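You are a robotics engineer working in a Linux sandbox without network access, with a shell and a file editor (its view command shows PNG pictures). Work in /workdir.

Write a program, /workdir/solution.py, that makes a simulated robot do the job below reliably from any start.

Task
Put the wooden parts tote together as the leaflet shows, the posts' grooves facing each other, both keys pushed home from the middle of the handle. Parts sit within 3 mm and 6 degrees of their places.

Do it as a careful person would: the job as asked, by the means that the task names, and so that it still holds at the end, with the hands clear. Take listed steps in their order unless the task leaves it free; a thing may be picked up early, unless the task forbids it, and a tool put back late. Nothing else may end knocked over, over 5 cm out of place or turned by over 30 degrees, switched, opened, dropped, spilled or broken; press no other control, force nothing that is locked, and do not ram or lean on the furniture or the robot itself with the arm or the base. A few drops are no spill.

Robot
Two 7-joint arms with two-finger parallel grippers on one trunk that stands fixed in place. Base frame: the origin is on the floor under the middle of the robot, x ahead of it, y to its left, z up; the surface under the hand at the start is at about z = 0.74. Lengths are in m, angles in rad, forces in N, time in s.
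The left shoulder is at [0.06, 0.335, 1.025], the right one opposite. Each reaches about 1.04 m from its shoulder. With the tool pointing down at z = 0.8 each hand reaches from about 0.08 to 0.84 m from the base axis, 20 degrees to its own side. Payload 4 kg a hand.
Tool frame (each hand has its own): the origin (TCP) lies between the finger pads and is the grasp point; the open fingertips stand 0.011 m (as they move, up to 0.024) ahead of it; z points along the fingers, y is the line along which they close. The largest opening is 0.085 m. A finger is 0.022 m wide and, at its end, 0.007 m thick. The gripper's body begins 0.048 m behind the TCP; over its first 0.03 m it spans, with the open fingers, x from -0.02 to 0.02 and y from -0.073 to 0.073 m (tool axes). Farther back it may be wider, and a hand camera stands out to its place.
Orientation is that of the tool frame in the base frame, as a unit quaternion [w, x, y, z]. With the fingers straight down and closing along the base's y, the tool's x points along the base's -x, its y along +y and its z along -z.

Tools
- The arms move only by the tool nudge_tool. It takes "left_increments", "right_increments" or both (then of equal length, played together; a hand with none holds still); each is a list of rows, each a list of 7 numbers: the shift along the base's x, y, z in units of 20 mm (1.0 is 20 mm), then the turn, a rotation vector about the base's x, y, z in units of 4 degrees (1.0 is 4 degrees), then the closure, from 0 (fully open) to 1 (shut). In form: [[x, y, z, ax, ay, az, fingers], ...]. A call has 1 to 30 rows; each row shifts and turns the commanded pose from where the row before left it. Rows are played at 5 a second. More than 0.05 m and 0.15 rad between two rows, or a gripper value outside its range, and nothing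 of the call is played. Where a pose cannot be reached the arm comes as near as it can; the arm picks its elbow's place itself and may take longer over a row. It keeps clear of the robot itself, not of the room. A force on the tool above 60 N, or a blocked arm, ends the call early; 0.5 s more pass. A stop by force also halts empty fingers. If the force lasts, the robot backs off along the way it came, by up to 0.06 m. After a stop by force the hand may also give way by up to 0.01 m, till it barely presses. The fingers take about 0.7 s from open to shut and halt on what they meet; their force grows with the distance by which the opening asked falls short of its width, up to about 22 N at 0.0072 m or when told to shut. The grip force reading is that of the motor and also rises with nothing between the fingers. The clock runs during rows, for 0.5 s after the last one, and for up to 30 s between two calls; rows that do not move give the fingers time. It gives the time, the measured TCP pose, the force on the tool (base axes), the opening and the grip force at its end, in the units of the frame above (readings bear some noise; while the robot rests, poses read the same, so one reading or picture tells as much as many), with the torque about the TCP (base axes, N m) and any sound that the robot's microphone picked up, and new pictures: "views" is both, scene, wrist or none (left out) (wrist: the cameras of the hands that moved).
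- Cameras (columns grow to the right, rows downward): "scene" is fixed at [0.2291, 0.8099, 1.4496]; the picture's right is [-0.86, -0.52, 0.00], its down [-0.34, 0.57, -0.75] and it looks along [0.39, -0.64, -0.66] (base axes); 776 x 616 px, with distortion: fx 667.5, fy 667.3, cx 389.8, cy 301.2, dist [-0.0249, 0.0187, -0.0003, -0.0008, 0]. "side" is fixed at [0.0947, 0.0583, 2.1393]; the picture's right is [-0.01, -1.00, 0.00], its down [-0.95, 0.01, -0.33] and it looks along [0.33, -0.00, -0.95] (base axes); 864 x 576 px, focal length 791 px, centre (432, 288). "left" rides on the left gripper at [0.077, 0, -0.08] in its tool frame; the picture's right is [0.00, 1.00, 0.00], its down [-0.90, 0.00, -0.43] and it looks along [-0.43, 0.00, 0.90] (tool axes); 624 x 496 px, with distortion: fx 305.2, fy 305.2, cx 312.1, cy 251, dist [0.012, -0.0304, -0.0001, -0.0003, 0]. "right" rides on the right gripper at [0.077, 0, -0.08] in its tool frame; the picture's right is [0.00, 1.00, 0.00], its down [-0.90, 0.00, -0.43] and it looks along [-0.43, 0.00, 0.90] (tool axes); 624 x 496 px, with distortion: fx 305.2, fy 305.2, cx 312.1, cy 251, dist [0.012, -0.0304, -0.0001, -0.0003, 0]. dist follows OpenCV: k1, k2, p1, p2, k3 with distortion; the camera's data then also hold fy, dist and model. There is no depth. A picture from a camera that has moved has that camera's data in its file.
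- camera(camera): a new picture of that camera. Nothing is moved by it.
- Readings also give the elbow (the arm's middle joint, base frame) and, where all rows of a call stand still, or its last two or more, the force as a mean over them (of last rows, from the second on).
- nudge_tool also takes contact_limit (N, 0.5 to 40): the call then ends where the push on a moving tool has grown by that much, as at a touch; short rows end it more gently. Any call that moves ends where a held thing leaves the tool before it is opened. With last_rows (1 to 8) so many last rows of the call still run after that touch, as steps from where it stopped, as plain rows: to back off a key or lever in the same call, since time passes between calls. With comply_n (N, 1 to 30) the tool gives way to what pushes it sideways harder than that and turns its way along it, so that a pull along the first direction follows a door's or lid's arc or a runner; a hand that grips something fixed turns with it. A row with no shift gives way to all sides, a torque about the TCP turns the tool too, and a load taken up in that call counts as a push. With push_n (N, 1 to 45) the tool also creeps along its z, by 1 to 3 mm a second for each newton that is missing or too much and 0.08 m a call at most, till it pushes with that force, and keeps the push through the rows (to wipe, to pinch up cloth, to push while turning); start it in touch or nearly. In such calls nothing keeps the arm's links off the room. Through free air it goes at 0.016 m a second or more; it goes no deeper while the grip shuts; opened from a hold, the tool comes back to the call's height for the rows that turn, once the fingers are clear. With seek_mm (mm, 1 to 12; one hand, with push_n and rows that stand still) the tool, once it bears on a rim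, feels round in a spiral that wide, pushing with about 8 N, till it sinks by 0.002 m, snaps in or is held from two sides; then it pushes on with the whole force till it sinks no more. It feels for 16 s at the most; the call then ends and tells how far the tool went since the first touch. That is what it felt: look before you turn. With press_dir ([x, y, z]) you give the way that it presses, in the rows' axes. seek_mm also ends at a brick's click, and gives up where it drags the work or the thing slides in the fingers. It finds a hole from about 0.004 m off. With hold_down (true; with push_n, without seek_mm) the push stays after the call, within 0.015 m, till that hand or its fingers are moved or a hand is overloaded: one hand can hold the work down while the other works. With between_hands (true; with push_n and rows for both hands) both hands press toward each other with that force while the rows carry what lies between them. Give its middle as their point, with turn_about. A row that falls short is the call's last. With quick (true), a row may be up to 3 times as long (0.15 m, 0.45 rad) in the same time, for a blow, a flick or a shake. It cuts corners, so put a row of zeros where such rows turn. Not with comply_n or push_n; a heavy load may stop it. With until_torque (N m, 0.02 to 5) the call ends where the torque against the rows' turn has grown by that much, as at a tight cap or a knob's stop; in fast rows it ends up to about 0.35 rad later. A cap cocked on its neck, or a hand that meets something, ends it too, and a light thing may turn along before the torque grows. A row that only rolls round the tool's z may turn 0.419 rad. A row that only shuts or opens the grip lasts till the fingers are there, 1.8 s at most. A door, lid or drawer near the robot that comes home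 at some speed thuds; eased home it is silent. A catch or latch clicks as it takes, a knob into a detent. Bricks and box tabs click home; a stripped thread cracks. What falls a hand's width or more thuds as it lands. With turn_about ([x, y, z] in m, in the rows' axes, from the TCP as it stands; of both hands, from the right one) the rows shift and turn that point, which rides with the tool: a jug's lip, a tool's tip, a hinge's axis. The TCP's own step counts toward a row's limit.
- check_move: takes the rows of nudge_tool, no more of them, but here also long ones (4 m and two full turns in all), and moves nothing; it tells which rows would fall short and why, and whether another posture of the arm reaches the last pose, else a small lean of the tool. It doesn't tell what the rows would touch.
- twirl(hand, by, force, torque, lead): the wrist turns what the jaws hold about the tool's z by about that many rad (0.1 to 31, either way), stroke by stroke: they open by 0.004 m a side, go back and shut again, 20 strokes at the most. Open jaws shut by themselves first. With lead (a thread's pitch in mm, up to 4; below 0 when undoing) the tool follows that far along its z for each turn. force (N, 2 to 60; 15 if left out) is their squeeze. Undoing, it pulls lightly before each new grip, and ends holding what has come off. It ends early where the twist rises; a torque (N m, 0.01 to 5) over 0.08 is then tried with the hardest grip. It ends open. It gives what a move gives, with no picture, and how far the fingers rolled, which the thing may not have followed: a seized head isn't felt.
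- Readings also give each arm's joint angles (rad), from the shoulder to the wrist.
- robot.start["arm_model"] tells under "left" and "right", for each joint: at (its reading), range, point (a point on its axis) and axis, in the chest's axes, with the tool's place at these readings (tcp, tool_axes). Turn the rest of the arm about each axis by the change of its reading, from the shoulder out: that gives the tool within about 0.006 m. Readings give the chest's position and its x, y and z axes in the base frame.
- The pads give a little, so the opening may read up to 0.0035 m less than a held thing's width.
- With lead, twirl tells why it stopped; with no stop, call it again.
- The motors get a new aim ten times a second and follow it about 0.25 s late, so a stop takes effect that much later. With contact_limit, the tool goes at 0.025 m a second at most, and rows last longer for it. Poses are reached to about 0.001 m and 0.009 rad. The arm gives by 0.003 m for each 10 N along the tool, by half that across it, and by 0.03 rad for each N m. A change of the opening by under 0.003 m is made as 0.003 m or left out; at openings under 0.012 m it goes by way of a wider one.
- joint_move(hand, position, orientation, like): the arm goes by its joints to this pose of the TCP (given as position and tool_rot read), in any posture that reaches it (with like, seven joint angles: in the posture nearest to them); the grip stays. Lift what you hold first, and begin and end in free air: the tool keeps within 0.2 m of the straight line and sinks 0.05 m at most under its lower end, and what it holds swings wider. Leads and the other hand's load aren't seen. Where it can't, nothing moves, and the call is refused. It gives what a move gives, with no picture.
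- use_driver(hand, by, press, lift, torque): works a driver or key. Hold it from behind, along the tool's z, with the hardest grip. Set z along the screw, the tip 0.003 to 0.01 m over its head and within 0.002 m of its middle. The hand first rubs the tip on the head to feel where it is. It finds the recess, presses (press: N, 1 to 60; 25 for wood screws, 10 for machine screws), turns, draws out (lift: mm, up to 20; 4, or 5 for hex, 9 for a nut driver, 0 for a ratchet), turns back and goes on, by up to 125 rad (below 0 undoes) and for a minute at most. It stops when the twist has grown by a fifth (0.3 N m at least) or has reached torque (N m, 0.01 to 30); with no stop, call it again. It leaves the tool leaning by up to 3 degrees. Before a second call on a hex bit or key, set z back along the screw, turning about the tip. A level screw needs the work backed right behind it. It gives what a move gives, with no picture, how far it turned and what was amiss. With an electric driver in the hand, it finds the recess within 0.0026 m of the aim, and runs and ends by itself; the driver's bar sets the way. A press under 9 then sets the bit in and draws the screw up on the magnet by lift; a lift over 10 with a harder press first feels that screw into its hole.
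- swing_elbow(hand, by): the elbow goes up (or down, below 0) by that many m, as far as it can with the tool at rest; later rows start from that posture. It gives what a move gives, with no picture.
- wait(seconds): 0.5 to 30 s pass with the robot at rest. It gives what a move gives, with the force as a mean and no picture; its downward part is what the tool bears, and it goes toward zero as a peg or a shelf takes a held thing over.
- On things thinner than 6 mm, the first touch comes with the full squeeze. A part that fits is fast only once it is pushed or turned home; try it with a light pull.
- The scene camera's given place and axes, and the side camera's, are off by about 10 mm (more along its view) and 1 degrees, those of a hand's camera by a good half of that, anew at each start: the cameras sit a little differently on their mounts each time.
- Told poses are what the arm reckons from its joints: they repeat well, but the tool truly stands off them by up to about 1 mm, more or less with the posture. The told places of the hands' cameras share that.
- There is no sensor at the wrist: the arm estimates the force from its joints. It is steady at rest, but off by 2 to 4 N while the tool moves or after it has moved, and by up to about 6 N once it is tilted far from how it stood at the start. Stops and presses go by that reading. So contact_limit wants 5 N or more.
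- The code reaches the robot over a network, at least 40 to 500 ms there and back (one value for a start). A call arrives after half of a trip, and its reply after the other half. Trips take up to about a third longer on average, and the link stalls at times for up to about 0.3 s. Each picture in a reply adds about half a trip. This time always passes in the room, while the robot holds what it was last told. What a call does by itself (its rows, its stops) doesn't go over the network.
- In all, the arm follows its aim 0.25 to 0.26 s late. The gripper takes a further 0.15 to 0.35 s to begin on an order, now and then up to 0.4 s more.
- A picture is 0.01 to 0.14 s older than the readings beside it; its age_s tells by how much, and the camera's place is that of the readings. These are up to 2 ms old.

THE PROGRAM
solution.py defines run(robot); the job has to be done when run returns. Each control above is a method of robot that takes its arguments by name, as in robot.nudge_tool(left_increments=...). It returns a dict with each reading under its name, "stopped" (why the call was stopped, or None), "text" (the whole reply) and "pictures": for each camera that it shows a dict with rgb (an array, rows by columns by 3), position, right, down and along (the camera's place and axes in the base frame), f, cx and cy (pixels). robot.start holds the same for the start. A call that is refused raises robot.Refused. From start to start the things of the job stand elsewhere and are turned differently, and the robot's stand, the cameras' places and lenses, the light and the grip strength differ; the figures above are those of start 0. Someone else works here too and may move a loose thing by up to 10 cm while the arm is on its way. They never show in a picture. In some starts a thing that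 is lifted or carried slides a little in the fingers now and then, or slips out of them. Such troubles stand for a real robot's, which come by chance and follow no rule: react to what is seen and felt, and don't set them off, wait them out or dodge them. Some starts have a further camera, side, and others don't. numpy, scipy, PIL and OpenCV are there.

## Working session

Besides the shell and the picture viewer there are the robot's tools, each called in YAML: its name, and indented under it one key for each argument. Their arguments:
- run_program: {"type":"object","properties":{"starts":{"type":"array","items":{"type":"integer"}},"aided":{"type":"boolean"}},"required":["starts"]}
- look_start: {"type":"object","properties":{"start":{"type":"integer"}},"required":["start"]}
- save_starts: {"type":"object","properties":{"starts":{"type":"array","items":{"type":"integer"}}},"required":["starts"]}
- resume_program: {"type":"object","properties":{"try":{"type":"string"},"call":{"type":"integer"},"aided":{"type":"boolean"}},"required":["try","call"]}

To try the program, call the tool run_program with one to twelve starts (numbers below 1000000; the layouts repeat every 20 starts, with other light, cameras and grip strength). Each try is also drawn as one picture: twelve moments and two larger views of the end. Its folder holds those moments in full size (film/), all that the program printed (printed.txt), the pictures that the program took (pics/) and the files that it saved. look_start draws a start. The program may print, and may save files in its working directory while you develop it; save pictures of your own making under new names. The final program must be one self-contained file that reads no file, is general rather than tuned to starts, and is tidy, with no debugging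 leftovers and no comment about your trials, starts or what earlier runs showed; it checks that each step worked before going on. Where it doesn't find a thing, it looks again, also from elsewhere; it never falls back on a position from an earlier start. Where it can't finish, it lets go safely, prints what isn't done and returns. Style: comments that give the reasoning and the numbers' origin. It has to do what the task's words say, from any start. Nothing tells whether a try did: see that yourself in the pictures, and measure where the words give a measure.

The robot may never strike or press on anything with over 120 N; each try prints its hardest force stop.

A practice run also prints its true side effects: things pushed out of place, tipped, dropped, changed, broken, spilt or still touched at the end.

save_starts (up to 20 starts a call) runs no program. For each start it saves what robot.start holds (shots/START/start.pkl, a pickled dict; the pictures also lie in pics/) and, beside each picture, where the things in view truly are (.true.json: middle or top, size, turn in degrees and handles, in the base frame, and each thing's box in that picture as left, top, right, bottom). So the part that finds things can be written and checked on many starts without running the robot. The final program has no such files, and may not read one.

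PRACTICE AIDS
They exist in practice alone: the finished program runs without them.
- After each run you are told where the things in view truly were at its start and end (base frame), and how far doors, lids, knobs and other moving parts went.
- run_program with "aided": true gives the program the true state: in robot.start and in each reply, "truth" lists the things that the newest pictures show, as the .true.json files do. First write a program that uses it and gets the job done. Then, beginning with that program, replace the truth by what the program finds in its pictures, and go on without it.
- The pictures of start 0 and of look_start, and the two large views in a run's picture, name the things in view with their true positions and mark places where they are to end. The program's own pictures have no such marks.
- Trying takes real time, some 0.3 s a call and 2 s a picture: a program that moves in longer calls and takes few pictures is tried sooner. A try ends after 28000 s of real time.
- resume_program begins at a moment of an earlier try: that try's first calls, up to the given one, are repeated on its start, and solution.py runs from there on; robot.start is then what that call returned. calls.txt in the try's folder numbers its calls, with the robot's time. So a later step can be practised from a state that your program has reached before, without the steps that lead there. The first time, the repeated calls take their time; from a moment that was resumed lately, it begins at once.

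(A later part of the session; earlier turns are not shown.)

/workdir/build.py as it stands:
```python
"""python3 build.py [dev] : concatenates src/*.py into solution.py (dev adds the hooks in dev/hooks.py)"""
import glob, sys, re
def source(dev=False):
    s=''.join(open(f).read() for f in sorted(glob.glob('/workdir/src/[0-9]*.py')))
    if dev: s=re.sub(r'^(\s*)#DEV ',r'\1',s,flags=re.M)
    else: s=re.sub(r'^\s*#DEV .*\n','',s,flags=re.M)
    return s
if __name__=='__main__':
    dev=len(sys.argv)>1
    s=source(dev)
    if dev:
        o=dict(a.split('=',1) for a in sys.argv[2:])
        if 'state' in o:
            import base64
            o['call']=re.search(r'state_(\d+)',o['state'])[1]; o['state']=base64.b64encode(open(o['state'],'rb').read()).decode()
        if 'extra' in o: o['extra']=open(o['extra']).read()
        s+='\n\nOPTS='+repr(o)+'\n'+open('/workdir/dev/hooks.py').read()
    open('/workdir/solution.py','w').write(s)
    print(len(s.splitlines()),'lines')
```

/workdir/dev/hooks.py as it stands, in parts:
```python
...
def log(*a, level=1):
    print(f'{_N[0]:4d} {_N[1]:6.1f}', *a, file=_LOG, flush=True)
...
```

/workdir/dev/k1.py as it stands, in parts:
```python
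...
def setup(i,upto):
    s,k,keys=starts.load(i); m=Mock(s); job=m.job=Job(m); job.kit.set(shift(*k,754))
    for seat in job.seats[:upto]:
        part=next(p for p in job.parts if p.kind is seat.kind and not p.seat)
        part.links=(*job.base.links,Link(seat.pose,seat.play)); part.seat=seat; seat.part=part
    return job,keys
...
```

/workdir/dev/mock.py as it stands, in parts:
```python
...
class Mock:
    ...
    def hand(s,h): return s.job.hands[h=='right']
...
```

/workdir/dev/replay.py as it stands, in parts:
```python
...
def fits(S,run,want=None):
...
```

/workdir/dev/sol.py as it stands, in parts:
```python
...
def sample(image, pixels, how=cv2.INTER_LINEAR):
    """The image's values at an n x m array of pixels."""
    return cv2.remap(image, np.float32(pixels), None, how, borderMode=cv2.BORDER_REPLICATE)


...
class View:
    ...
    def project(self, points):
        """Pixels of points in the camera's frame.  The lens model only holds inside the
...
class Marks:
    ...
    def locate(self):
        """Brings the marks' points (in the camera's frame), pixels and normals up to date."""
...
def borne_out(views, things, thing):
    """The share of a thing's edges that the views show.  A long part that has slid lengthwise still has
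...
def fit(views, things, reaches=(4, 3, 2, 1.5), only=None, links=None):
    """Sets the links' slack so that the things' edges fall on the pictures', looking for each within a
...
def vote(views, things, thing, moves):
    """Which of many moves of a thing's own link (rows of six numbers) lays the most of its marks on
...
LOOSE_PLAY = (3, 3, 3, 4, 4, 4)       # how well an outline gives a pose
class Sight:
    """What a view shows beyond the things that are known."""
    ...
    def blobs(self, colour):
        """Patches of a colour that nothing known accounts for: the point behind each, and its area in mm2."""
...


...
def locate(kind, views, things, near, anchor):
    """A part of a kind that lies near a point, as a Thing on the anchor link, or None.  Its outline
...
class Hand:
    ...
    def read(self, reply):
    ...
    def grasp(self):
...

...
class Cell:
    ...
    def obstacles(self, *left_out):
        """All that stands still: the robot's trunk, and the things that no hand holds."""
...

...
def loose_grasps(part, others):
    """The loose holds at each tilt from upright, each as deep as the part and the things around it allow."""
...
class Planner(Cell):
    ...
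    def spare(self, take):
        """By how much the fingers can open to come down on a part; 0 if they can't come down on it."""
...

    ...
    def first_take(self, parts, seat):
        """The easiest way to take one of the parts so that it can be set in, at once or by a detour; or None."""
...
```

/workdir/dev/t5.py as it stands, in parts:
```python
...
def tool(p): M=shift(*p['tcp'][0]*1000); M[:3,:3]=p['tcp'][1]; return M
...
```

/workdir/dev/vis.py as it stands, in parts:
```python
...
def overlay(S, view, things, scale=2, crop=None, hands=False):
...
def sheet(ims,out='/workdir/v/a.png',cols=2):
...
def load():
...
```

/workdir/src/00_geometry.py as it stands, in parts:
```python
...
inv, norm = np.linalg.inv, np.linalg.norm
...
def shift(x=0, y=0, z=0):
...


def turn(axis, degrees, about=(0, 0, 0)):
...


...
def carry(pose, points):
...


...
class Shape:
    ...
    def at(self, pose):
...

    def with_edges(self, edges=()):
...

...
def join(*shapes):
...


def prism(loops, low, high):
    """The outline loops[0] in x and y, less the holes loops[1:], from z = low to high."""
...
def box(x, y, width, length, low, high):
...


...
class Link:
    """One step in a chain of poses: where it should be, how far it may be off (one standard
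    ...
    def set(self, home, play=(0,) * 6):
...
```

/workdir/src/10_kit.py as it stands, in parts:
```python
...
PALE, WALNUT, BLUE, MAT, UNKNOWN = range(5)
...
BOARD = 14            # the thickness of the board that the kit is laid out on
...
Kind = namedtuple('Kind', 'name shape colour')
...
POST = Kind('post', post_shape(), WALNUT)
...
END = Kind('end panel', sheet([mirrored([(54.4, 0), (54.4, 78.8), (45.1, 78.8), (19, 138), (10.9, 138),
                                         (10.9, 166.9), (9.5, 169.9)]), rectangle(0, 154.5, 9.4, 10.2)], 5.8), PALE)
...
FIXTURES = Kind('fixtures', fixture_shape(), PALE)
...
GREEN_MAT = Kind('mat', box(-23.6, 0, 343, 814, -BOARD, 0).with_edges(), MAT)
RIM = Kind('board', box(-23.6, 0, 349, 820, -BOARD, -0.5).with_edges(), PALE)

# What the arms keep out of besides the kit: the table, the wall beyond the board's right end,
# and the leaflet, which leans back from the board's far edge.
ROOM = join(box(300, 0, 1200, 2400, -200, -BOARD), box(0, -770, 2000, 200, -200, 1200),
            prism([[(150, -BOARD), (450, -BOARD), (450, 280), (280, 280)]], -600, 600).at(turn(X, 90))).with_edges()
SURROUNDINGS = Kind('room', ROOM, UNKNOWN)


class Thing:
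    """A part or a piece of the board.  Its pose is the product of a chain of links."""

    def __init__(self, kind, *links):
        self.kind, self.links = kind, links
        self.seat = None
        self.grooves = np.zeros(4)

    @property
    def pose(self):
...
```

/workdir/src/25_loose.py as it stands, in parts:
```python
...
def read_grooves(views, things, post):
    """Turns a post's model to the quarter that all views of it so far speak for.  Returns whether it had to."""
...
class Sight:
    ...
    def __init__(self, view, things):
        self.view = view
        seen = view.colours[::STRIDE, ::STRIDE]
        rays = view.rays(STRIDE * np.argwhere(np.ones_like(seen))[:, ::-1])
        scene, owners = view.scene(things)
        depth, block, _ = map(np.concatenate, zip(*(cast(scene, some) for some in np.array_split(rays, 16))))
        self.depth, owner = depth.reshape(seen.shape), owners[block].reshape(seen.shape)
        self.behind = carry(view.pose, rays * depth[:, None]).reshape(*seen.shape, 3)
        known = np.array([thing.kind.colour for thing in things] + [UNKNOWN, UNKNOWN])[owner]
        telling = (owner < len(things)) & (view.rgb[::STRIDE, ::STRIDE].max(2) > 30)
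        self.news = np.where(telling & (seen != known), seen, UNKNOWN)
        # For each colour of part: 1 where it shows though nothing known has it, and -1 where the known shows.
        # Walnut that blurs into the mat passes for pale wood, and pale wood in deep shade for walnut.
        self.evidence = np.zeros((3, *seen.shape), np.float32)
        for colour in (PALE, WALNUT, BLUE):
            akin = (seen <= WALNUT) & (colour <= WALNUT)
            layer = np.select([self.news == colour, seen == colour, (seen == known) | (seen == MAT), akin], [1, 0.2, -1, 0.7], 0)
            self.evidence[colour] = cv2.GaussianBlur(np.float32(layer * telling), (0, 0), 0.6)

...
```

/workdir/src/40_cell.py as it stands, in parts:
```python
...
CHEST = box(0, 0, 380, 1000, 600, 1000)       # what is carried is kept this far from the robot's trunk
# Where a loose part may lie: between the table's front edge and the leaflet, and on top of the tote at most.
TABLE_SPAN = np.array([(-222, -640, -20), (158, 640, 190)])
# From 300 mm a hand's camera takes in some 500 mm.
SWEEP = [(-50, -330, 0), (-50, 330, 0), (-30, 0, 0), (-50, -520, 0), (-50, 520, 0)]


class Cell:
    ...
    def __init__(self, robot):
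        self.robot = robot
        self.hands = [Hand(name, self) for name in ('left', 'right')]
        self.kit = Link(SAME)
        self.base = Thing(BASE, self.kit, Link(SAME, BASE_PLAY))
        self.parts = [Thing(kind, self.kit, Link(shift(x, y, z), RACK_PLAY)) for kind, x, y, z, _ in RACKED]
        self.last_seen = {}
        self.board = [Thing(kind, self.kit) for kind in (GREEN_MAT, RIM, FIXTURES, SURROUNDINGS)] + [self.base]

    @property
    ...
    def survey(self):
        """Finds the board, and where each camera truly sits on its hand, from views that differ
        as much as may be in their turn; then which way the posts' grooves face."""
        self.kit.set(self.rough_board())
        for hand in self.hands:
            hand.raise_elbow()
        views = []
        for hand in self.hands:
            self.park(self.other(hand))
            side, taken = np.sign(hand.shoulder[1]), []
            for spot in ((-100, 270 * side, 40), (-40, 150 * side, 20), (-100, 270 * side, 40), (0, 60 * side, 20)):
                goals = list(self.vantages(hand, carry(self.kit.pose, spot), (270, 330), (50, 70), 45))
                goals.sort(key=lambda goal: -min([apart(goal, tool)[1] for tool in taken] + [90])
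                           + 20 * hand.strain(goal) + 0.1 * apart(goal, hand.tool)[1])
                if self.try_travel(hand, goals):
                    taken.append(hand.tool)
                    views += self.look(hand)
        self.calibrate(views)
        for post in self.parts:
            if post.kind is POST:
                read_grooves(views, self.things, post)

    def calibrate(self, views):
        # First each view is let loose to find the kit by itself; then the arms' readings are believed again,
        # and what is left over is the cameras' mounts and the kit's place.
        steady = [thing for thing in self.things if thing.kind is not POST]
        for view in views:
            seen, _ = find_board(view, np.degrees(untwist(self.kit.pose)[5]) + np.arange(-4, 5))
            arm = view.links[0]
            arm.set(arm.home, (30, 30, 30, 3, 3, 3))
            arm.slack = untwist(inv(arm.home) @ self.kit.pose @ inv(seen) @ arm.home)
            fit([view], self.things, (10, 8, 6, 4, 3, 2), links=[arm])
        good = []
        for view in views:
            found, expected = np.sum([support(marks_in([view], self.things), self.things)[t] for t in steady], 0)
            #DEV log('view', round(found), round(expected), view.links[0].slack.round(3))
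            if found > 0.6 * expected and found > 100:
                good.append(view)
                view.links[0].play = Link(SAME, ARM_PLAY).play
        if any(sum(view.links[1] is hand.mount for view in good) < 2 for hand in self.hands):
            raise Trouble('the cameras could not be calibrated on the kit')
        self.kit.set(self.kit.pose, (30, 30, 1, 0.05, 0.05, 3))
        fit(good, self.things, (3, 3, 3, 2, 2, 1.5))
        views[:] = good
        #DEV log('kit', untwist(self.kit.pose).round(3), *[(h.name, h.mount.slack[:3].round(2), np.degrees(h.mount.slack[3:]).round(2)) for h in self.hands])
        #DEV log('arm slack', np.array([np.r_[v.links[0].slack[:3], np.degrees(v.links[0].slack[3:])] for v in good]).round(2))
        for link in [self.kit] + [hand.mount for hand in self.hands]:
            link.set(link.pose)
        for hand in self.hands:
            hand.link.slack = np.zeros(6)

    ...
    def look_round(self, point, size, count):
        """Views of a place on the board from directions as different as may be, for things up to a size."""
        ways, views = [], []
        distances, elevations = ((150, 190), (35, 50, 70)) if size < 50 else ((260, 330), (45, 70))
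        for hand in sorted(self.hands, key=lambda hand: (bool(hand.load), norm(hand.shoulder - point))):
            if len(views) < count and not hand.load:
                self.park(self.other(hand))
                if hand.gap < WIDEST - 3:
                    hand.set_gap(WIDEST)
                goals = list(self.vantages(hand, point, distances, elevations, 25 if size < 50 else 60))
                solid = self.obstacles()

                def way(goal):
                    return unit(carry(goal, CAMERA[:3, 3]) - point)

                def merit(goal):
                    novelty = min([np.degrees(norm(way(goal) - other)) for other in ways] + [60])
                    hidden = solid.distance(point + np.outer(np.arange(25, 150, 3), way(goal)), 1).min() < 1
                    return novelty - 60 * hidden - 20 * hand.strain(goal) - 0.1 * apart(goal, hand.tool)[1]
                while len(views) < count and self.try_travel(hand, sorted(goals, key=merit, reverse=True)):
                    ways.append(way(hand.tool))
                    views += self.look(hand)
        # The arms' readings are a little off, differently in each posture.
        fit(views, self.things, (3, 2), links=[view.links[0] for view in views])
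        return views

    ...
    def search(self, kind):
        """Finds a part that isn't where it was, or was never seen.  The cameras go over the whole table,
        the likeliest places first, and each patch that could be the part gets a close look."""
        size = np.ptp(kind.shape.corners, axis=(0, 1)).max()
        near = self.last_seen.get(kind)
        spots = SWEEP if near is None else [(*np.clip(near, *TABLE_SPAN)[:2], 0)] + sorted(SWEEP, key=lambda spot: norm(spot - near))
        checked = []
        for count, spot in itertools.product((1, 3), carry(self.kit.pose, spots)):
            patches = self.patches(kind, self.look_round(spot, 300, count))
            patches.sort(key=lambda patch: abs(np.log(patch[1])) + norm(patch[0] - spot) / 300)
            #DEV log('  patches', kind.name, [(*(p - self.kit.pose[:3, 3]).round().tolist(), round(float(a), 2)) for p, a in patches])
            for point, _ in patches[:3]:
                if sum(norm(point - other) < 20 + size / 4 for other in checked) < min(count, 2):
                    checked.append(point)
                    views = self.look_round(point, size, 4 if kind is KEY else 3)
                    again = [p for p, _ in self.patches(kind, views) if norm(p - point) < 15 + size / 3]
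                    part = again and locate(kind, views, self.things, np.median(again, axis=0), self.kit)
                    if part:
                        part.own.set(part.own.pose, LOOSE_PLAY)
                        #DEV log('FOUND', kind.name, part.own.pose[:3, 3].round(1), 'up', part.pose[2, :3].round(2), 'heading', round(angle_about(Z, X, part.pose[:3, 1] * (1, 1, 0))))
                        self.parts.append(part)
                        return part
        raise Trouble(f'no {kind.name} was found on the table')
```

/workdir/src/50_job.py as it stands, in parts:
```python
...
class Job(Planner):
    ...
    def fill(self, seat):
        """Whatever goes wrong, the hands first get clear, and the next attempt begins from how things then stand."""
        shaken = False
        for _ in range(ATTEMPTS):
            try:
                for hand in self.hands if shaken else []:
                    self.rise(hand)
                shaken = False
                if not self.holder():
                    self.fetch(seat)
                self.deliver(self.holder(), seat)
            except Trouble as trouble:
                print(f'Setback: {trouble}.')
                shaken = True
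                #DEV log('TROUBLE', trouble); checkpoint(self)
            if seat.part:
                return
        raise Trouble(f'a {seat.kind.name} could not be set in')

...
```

View /workdir/v/a.png

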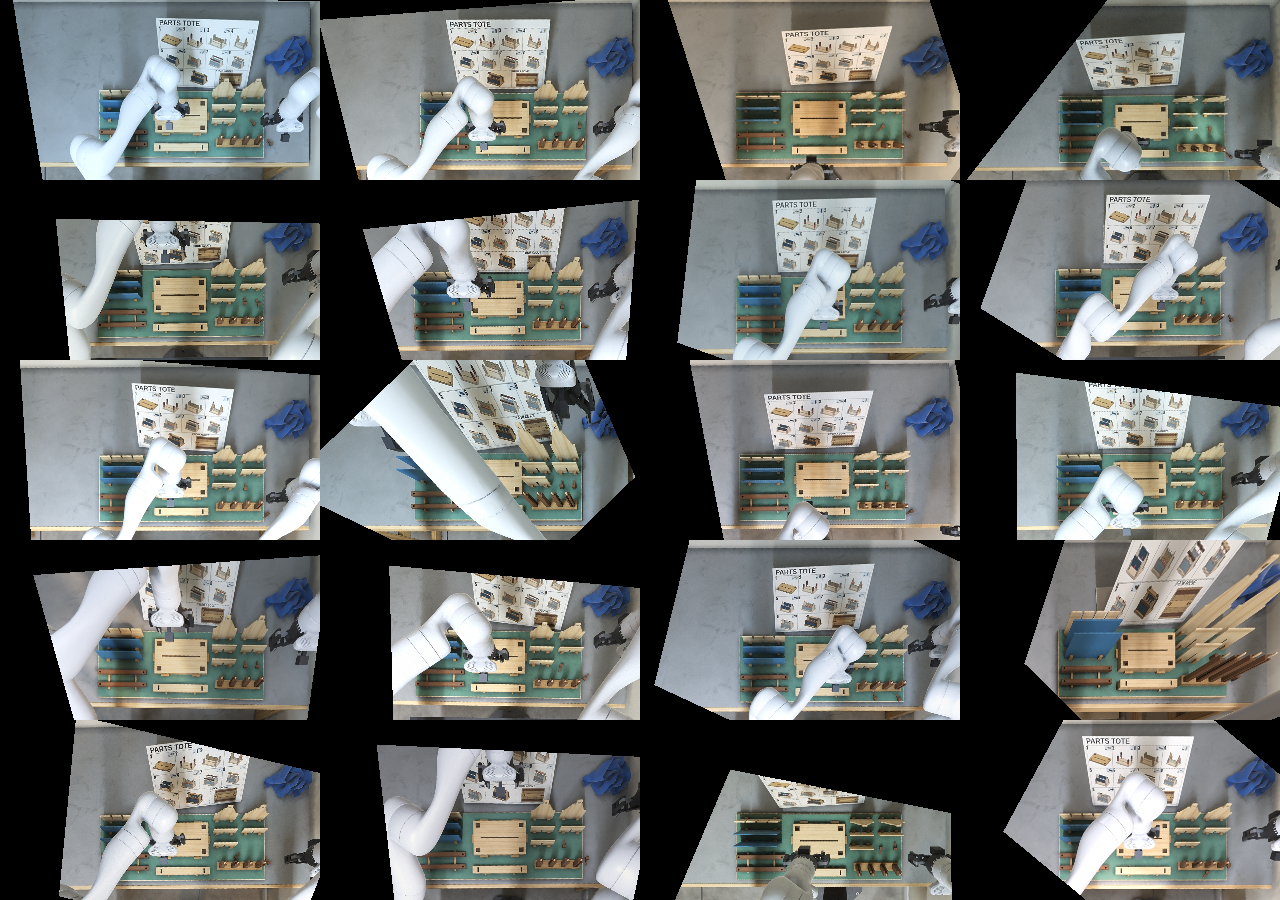

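```bash
cd /workdir; python3 - <<'E'
def sub(p,a,b):
    s=open(p).read(); assert s.count(a)==1,(p,a,s.count(a)); open(p,'w').write(s.replace(a,b))
sub('src/10_kit.py','''# What the arms keep out of besides the kit: the table, the wall beyond the board's right end,
# and the leaflet, which leans back from the board's far edge.
ROOM = join(box(300, 0, 1200, 2400, -200, -BOARD), box(0, -770, 2000, 200, -200, 1200),
            prism([[(150, -BOARD), (450, -BOARD), (450, 280), (280, 280)]], -600, 600).at(turn(X, 90))).with_edges()
SURROUNDINGS = Kind('room', ROOM, UNKNOWN)
''','''# What the arms keep out of besides the kit: the table, the wall beyond the board's right end,
# and the cloth in the corner between them.
ROOM = join(box(300, 0, 1200, 2400, -200, -BOARD), box(0, -770, 2000, 200, -200, 1200), box(330, -540, 230, 240, -BOARD, 40))
SURROUNDINGS = Kind('room', ROOM.with_edges(), UNKNOWN)


def leaflet_shape():
    """A card of 422 x 304 mm that leans back at 61 degrees, and the room of its easel.  The origin is its foot's middle."""
    card = box(152, 0, 304, 422, -0.1, 0).at(turn(Y, -61))
    return prism([[(0, 0), (210, 0), (147.4, 265.9)]], -211, 211).at(turn(X, 90)).with_edges(card.edges[1::3])


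LEAFLET = Kind('leaflet', leaflet_shape(), UNKNOWN)
''')
sub('src/10_kit.py','''        self.grooves = np.zeros(4)
''','''        self.grooves = np.zeros(4)      # of a post: what the views so far say of each side
        self.portraits = []             # of the leaflet: views that show its print
''')
sub('src/25_loose.py','''        telling = (owner''','''        for k, thing in enumerate(things):
            for portrait in thing.portraits:
                pixels = portrait.project(carry(inv(portrait.pose), self.behind))
                known = np.where((owner == k) & (sample(np.uint8(portrait.colours), pixels, cv2.INTER_NEAREST) == seen), seen, known)
        telling = (owner''')
sub('src/25_loose.py','''[self.news == colour, seen == colour, (seen == known) | (seen == MAT), akin]''','''[self.news == colour, seen == colour, (seen == known) | (seen == MAT), akin]''')
sub('src/40_cell.py','''# Where a loose part may lie: between the table's front edge and the leaflet, and on top of the tote at most.
TABLE_SPAN = np.array([(-222, -640, -20), (158, 640, 190)])
# From 300 mm a hand's camera takes in some 500 mm.
SWEEP = [(-50, -330, 0), (-50, 330, 0), (-30, 0, 0), (-50, -520, 0), (-50, 520, 0)]
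''','''LEAFLET_PLAY = (10, 25, 0, 0, 0, 4)           # the easel stands loose behind the board
# Where a loose part may lie: from the table's front edge to the leaflet's top, and on top of the tote at most.
TABLE_SPAN = np.array([(-222, -640, -20), (320, 640, 190)])
# From 380 mm a hand's camera takes in some 700 x 450 mm.
SWEEP = [(-50, -330, 0), (0, 0, 0), (-50, 330, 0), (150, -250, 0), (150, 250, 0), (-50, -520, 0), (-50, 520, 0)]
''')
sub('src/40_cell.py','''        self.board = [Thing(kind, self.kit) for kind in (GREEN_MAT, RIM, FIXTURES, SURROUNDINGS)] + [self.base]
''','''        self.leaflet = Thing(LEAFLET, self.kit, Link(shift(165, 0, -BOARD)))
        self.board = [Thing(kind, self.kit) for kind in (GREEN_MAT, RIM, FIXTURES, SURROUNDINGS)] + [self.base, self.leaflet]
''')
sub('src/40_cell.py','''                read_grooves(views, self.things, post)

    def calibrate''','''                read_grooves(views, self.things, post)
        self.find_leaflet()

    def find_leaflet(self):
        """The hands work close in front of it, and its print is not to be mistaken for parts."""
        leaflet, link = self.leaflet, self.leaflet.links[-1]
        leaflet.portraits = views = self.look_round(carry(leaflet.pose, (25, 0, 60)), 420, 2)
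        link.set(link.home, LEAFLET_PLAY)
        moves = [(x, y, 0, 0, 0, np.radians(yaw)) for x in range(-20, 21, 2) for y in range(-44, 45, 2) for yaw in np.arange(-8, 8.1, 0.5)]
        link.slack = vote(views, self.things, leaflet, moves)[0]
        fit(views, self.things, (6, 4, 3, 2), only=leaflet)
        #DEV log('leaflet', link.slack[:2].round(1), np.degrees(link.slack[5]).round(1), round(borne_out(views, self.things, leaflet), 2))
        link.set(link.pose)

    def calibrate''')
sub('src/40_cell.py','''        steady = [thing for thing in self.things if thing.kind is not POST]''','''        steady = [thing for thing in self.things if thing.kind not in (POST, LEAFLET)]''')
sub('src/40_cell.py','''        distances, elevations = ((150, 190), (35, 50, 70)) if size < 50 else ((260, 330), (45, 70))''','''        distances, elevations = ((150, 190), (35, 50, 70)) if size < 50 else ((0.5 * size + 170, 0.5 * size + 220), (45, 70))''')
sub('src/40_cell.py','''self.look_round(spot, 300, count)''','''self.look_round(spot, 400, count)''')
sub('src/50_job.py','''            if seat.part:
                return
''','''            if seat.part:
                return
''')
E
sed -n 134,182p src/00_geometry.py; grep -n "Kind ==\|kind in\|kind not in" src/*.py | head -20
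```

```text
def prism(loops, low, high):
    """The outline loops[0] in x and y, less the holes loops[1:], from z = low to high."""
    sides = [(a, b) for loop in loops for a, b in zip(loop, loop[1:] + loop[:1])]
    edges = [e for a, b in sides
             for e in ([(*a, low), (*b, low)], [(*a, high), (*b, high)], [(*a, low), (*a, high)])]
    corners, faces = [], []
    levels = sorted({round(y, 6) for loop in loops for _, y in loop})
    # Between two levels that have a corner on them the outline falls into trapezoids.
    for y0, y1 in zip(levels, levels[1:]):
        middle = (y0 + y1) / 2
        cuts = []
        for a, b in sides:
            if (a[1] - middle) * (b[1] - middle) < 0:
                slope = (b[0] - a[0]) / (b[1] - a[1])
                cuts.append((a[0] + slope * (middle - a[1]), slope))
        cuts.sort()
        for (x0, k0), (x1, k1) in zip(cuts[::2], cuts[1::2]):
            corners.append([(x + k * (y - middle), y, z)
                            for x, k in ((x0, k0), (x1, k1)) for y in (y0, y1) for z in (low, high)])
            planes = np.array([[-1, k0, 0, x0 - k0 * middle], [1, -k1, 0, k1 * middle - x1],
                               [0, -1, 0, y0], [0, 1, 0, -y1], [0, 0, -1, low], [0, 0, 1, -high]])
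            faces.append(planes / norm(planes[:, :3], axis=1, keepdims=True))
    # With points 6 mm apart along the edges, no panel is thin enough to pass between them.
    points = np.concatenate([np.linspace(a, b, int(norm(np.subtract(b, a)) / 6) + 2) for a, b in edges])
    return Shape(edges, corners, faces, np.unique(points.round(3), axis=0))


def rectangle(x, y, width, length):
    return [(x + i * width / 2, y + j * length / 2) for i, j in ((-1, -1), (1, -1), (1, 1), (-1, 1))]


def circle(x, y, diameter, sides=8):
    angles = (np.arange(sides) + 0.5) * 2 * np.pi / sides
    radius = diameter / 2 / np.cos(np.pi / sides)
    return [(x + radius * np.cos(a), y + radius * np.sin(a)) for a in angles]


def mirrored(half):
    return half + [(-u, v) for u, v in half[::-1]]


def box(x, y, width, length, low, high):
    return prism([rectangle(x, y, width, length)], low, high)


def sheet(loops, thickness):
    """A plate with its outline in y and z, and its thickness along x."""
    return prism(loops, -thickness / 2, thickness / 2).at(frame((0, 0, 0), Z, X))

src/25_loose.py:152:        if kind in (SIDE, RAIL, HANDLE) and pose[2, 2] < 0:
src/40_cell.py:27:        self.board = [Thing(kind, self.kit) for kind in (GREEN_MAT, RIM, FIXTURES, SURROUNDINGS)] + [self.base, self.leaflet]
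src/40_cell.py:240:        steady = [thing for thing in self.things if thing.kind not in (POST, LEAFLET)]
src/50_job.py:19:        return [self.pose] if self.kind in (POST, KEY) else [self.pose, self.pose @ turn(Z, 180)]
src/50_job.py:226:        standing = self.obstacles(part, *(thing for thing in self.board if thing.kind in (GREEN_MAT, RIM, SURROUNDINGS)))
```

```bash
cd /workdir; cat > dev/ed.py <<'E'
def sub(p,a,b):
    p='/workdir/src/'+p; s=open(p).read(); assert s.count(a)==1,(p,a,s.count(a)); open(p,'w').write(s.replace(a,b))
E
cd dev; python3 - <<'E'
from ed import sub
sub('10_kit.py','''

def leaflet_shape():
    """A card of 422 x 304 mm that leans back at 61 degrees, and the room of its easel.  The origin is its foot's middle."""
    card = box(152, 0, 304, 422, -0.1, 0).at(turn(Y, -61))
    return prism([[(0, 0), (210, 0), (147.4, 265.9)]], -211, 211).at(turn(X, 90)).with_edges(card.edges[1::3])


LEAFLET = Kind('leaflet', leaflet_shape(), UNKNOWN)
''','''# The leaflet is a card of 422 x 304 mm that leans back at 61 degrees on an easel.  The origin is its foot's middle.
WEDGE = prism([[(0, 0), (210, 0), (147.4, 265.9)]], -211, 211).at(turn(X, 90))
EASEL = Kind('easel', WEDGE.with_edges(), UNKNOWN)
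CARD = Kind('leaflet', WEDGE.with_edges(WEDGE.edges[[2, 6, 7, 8]]), UNKNOWN)
''')
sub('10_kit.py','# of the leaflet: views that show its print',"# of the easel: views that show the leaflet's print")
sub('40_cell.py','''        self.leaflet = Thing(LEAFLET, self.kit, Link(shift(165, 0, -BOARD)))''','''        self.easel = Thing(EASEL, self.kit, Link(shift(165, 0, -BOARD)))''')
sub('40_cell.py','[self.base, self.leaflet]','[self.base, self.easel]')
sub('40_cell.py','LEAFLET_PLAY = (10, 25, 0, 0, 0, 4)           # the easel stands loose behind the board','EASEL_PLAY = (10, 25, 0, 0, 0, 4)             # the easel stands loose behind the board')
sub('40_cell.py','''        leaflet, link = self.leaflet, self.leaflet.links[-1]
        leaflet.portraits = views = self.look_round(carry(leaflet.pose, (25, 0, 60)), 420, 2)
        link.set(link.home, LEAFLET_PLAY)
''','''        self.easel.portraits = views = self.look_round(carry(self.easel.pose, (25, 0, 60)), 420, 2)
        card, link = Thing(CARD, *self.easel.links), self.easel.links[-1]
        link.set(link.home, EASEL_PLAY)
''')
sub('40_cell.py','''        link.slack = vote(views, self.things, leaflet, moves)[0]
        fit(views, self.things, (6, 4, 3, 2), only=leaflet)
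''','''        link.slack = vote(views, self.things + [card], card, moves)[0]
        fit(views, self.things + [card], (6, 4, 3, 2), only=card)
''')
sub('40_cell.py','borne_out(views, self.things, leaflet)','borne_out(views, self.things + [card], card)')
sub('40_cell.py','if thing.kind not in (POST, LEAFLET)]','if thing.kind is not POST]')
E
cd ..; python3 build.py dev; cd dev; cat > l5.py <<'E'
import vis,replay,numpy as np,time
S=vis.load(); globals().update({k:v for k,v in S.items() if k[:2]!='__'})
V={}
for n,(views,things,reaches,only) in replay.fits(S,'010_start1',lambda n:186<n<248):
    for v in views: V[int(v.picture['file'].split('/')[-1][:3])]=v
kit=things[0].links[0]
for t in things: t.portraits=[]
easel=Thing(EASEL,kit,Link(shift(156,9,-14))); things=things+[easel]
views=[V[k] for k in(245,249,264,266)]
for v in views: print([((p-kit.pose[:3,3]).round().tolist(),round(a)) for p,a in Sight(v,things).blobs(PALE) if a>800])
t=time.time(); part=locate(END,views,things,carry(kit.pose,(180,-75,30)),kit); print(time.time()-t)
if part: print(carry(inv(kit.pose)@part.pose,(0,0,85)))
vis.sheet([vis.overlay(S,v,things+([part] if part else []),1) for v in views])
E
python3 l5.py
```

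```text
2024 lines
[([183.0, -125.0, 35.0], 7199), ([-229.0, -309.0, -14.0], 2721)]
[([204.0, -202.0, 35.0], 1048), ([178.0, -111.0, 26.0], 7965), ([-232.0, -381.0, -14.0], 1953), ([-232.0, -133.0, -14.0], 3231), ([-1009428.0, 211174.0, -604558.0], 214714315)]
[([170.0, -59.0, 10.0], 8109), ([-230.0, 77.0, -14.0], 2652), ([-1164055.0, 3199.0, -823334.0], 4165457110), ([-992941.0, -322260.0, -717496.0], 4551942821), ([-231.0, -242.0, -14.0], 3606)]
[([184.0, 31.0, 36.0], 2213), ([182.0, -97.0, 33.0], 14431), ([-231.0, 37.0, -14.0], 2136), ([-230.0, -145.0, -14.0], 805)]
    candidate [ 188.4 -152.5   57. ] up [ 0.52  0.78 -0.34] heading 40 edges 172 198 outline 27173 28581
    candidate [ 189.  -160.9   50.4] up [ 0.48  0.87 -0.12] heading 27 edges 67 215 outline 24601 29048
    candidate [ 154.1 -108.9   -6. ] up [0.38 0.05 0.92] heading -81 edges 35 167 outline 22230 23383
    candidate [ 175.5 -155.6   27.8] up [0.38 0.89 0.25] heading -25 edges 47 208 outline 22083 26222
    candidate [153.1 -92.5  -9.6] up [ 0.37 -0.25  0.89] heading -87 edges 35 142 outline 21164 21834
    candidate [ 172.1 -151.4   61.4] up [ 0.81  0.55 -0.23] heading 21 edges 57 285 outline 20587 31731
    candidate [ 151.3 -119.9   -4.1] up [0.36 0.07 0.93] heading -75 edges 50 168 outline 20302 23402
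4.413247585296631
[170.75806029 -74.51330069  28.04820168]
```

View /workdir/v/a.png

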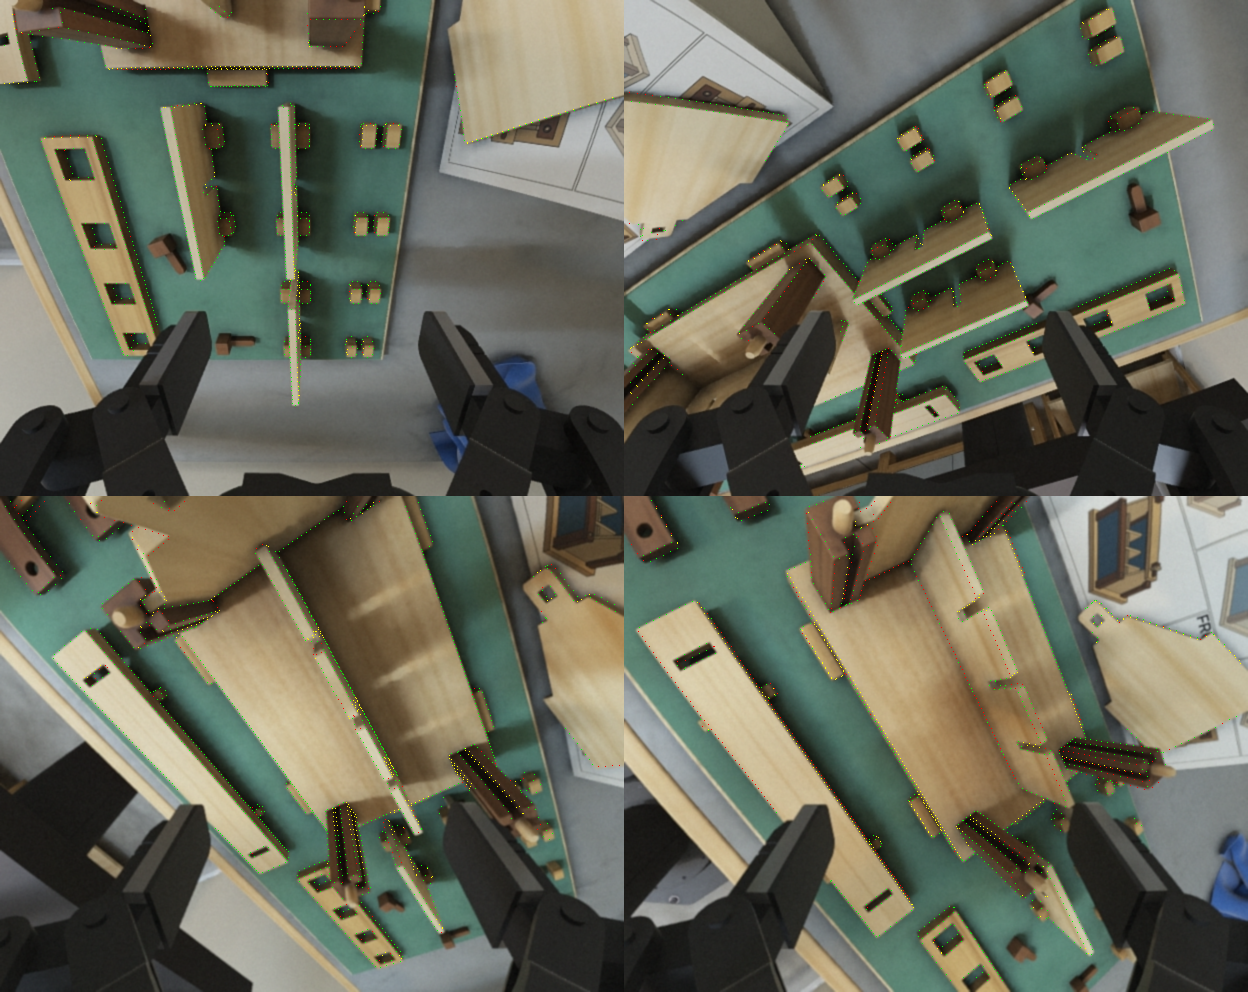

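```bash
cd /workdir/dev; cat >> l5.py <<'E'
import pickle; pickle.dump(inv(kit.pose)@part.pose,open('/tmp/endpose.pkl','wb'))
E
python3 l5.py >/dev/null; cat > k5.py <<'E'
import sys,pickle; sys.argv=['x']
from k1 import *
for i in (1,8,4):
    job,keys=setup(i,6); job.easel.links[-1].set(shift(156,9,-14))
    part=[p for p in job.parts if p.kind is END and not p.seat][0]; part.links=job.kit,Link(pickle.load(open('/tmp/endpose.pkl','rb')),LOOSE_PLAY)
    seat=job.seats[6]; t=time.time()
    print(len(list(loose_grasps(part,job.obstacles(part)))))
    takes=job.takes([part]); print([(tk.hand.name,tk.grasp.width,tk.grasp.tool[:3,3].round().tolist(),tk.grasp.tool[:3,2].round(1).tolist(),job.spare(tk)) for c,tk in takes][:12],len(takes),time.time()-t)
    take=job.first_take([part],seat); print(take and (take.hand.name,take.grasp.width,take.grasp.tool.round(2)),time.time()-t)
E
python3 k5.py
```

```text
0
[] 0 1.499311923980713
None 2.232714891433716
0
[] 0 1.4743566513061523
None 2.2167775630950928
0
[('left', 6, [0.0, 3.0, 166.0], [0.0, -0.2, -1.0], 0), ('left', 6, [0.0, 5.0, 167.0], [0.0, -0.4, -0.9], 0), ('left', 6, [0.0, 5.0, 167.0], [0.0, -0.4, -0.9], 0), ('left', 6, [0.0, 3.0, 166.0], [0.0, -0.2, -1.0], 0), ('left', 6, [0.0, 7.0, 166.0], [0.0, -0.6, -0.8], 0), ('left', 6, [0.0, 7.0, 166.0], [0.0, -0.6, -0.8], 0), ('right', 22, [7.0, 0.0, 167.0], [-0.6, 0.0, -0.8], 0), ('left', 6, [0.0, 0.0, 164.0], [0.0, 0.0, -1.0], 0), ('left', 6, [0.0, 0.0, 164.0], [0.0, 0.0, -1.0], 0), ('left', 6, [0.0, 9.0, 165.0], [0.0, -0.7, -0.7], 0), ('left', 6, [0.0, 9.0, 165.0], [0.0, -0.7, -0.7], 0), ('right', 22, [8.0, 0.0, 166.0], [-0.7, 0.0, -0.7], 0)] 16 1.5179376602172852
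None 2.697887659072876
```

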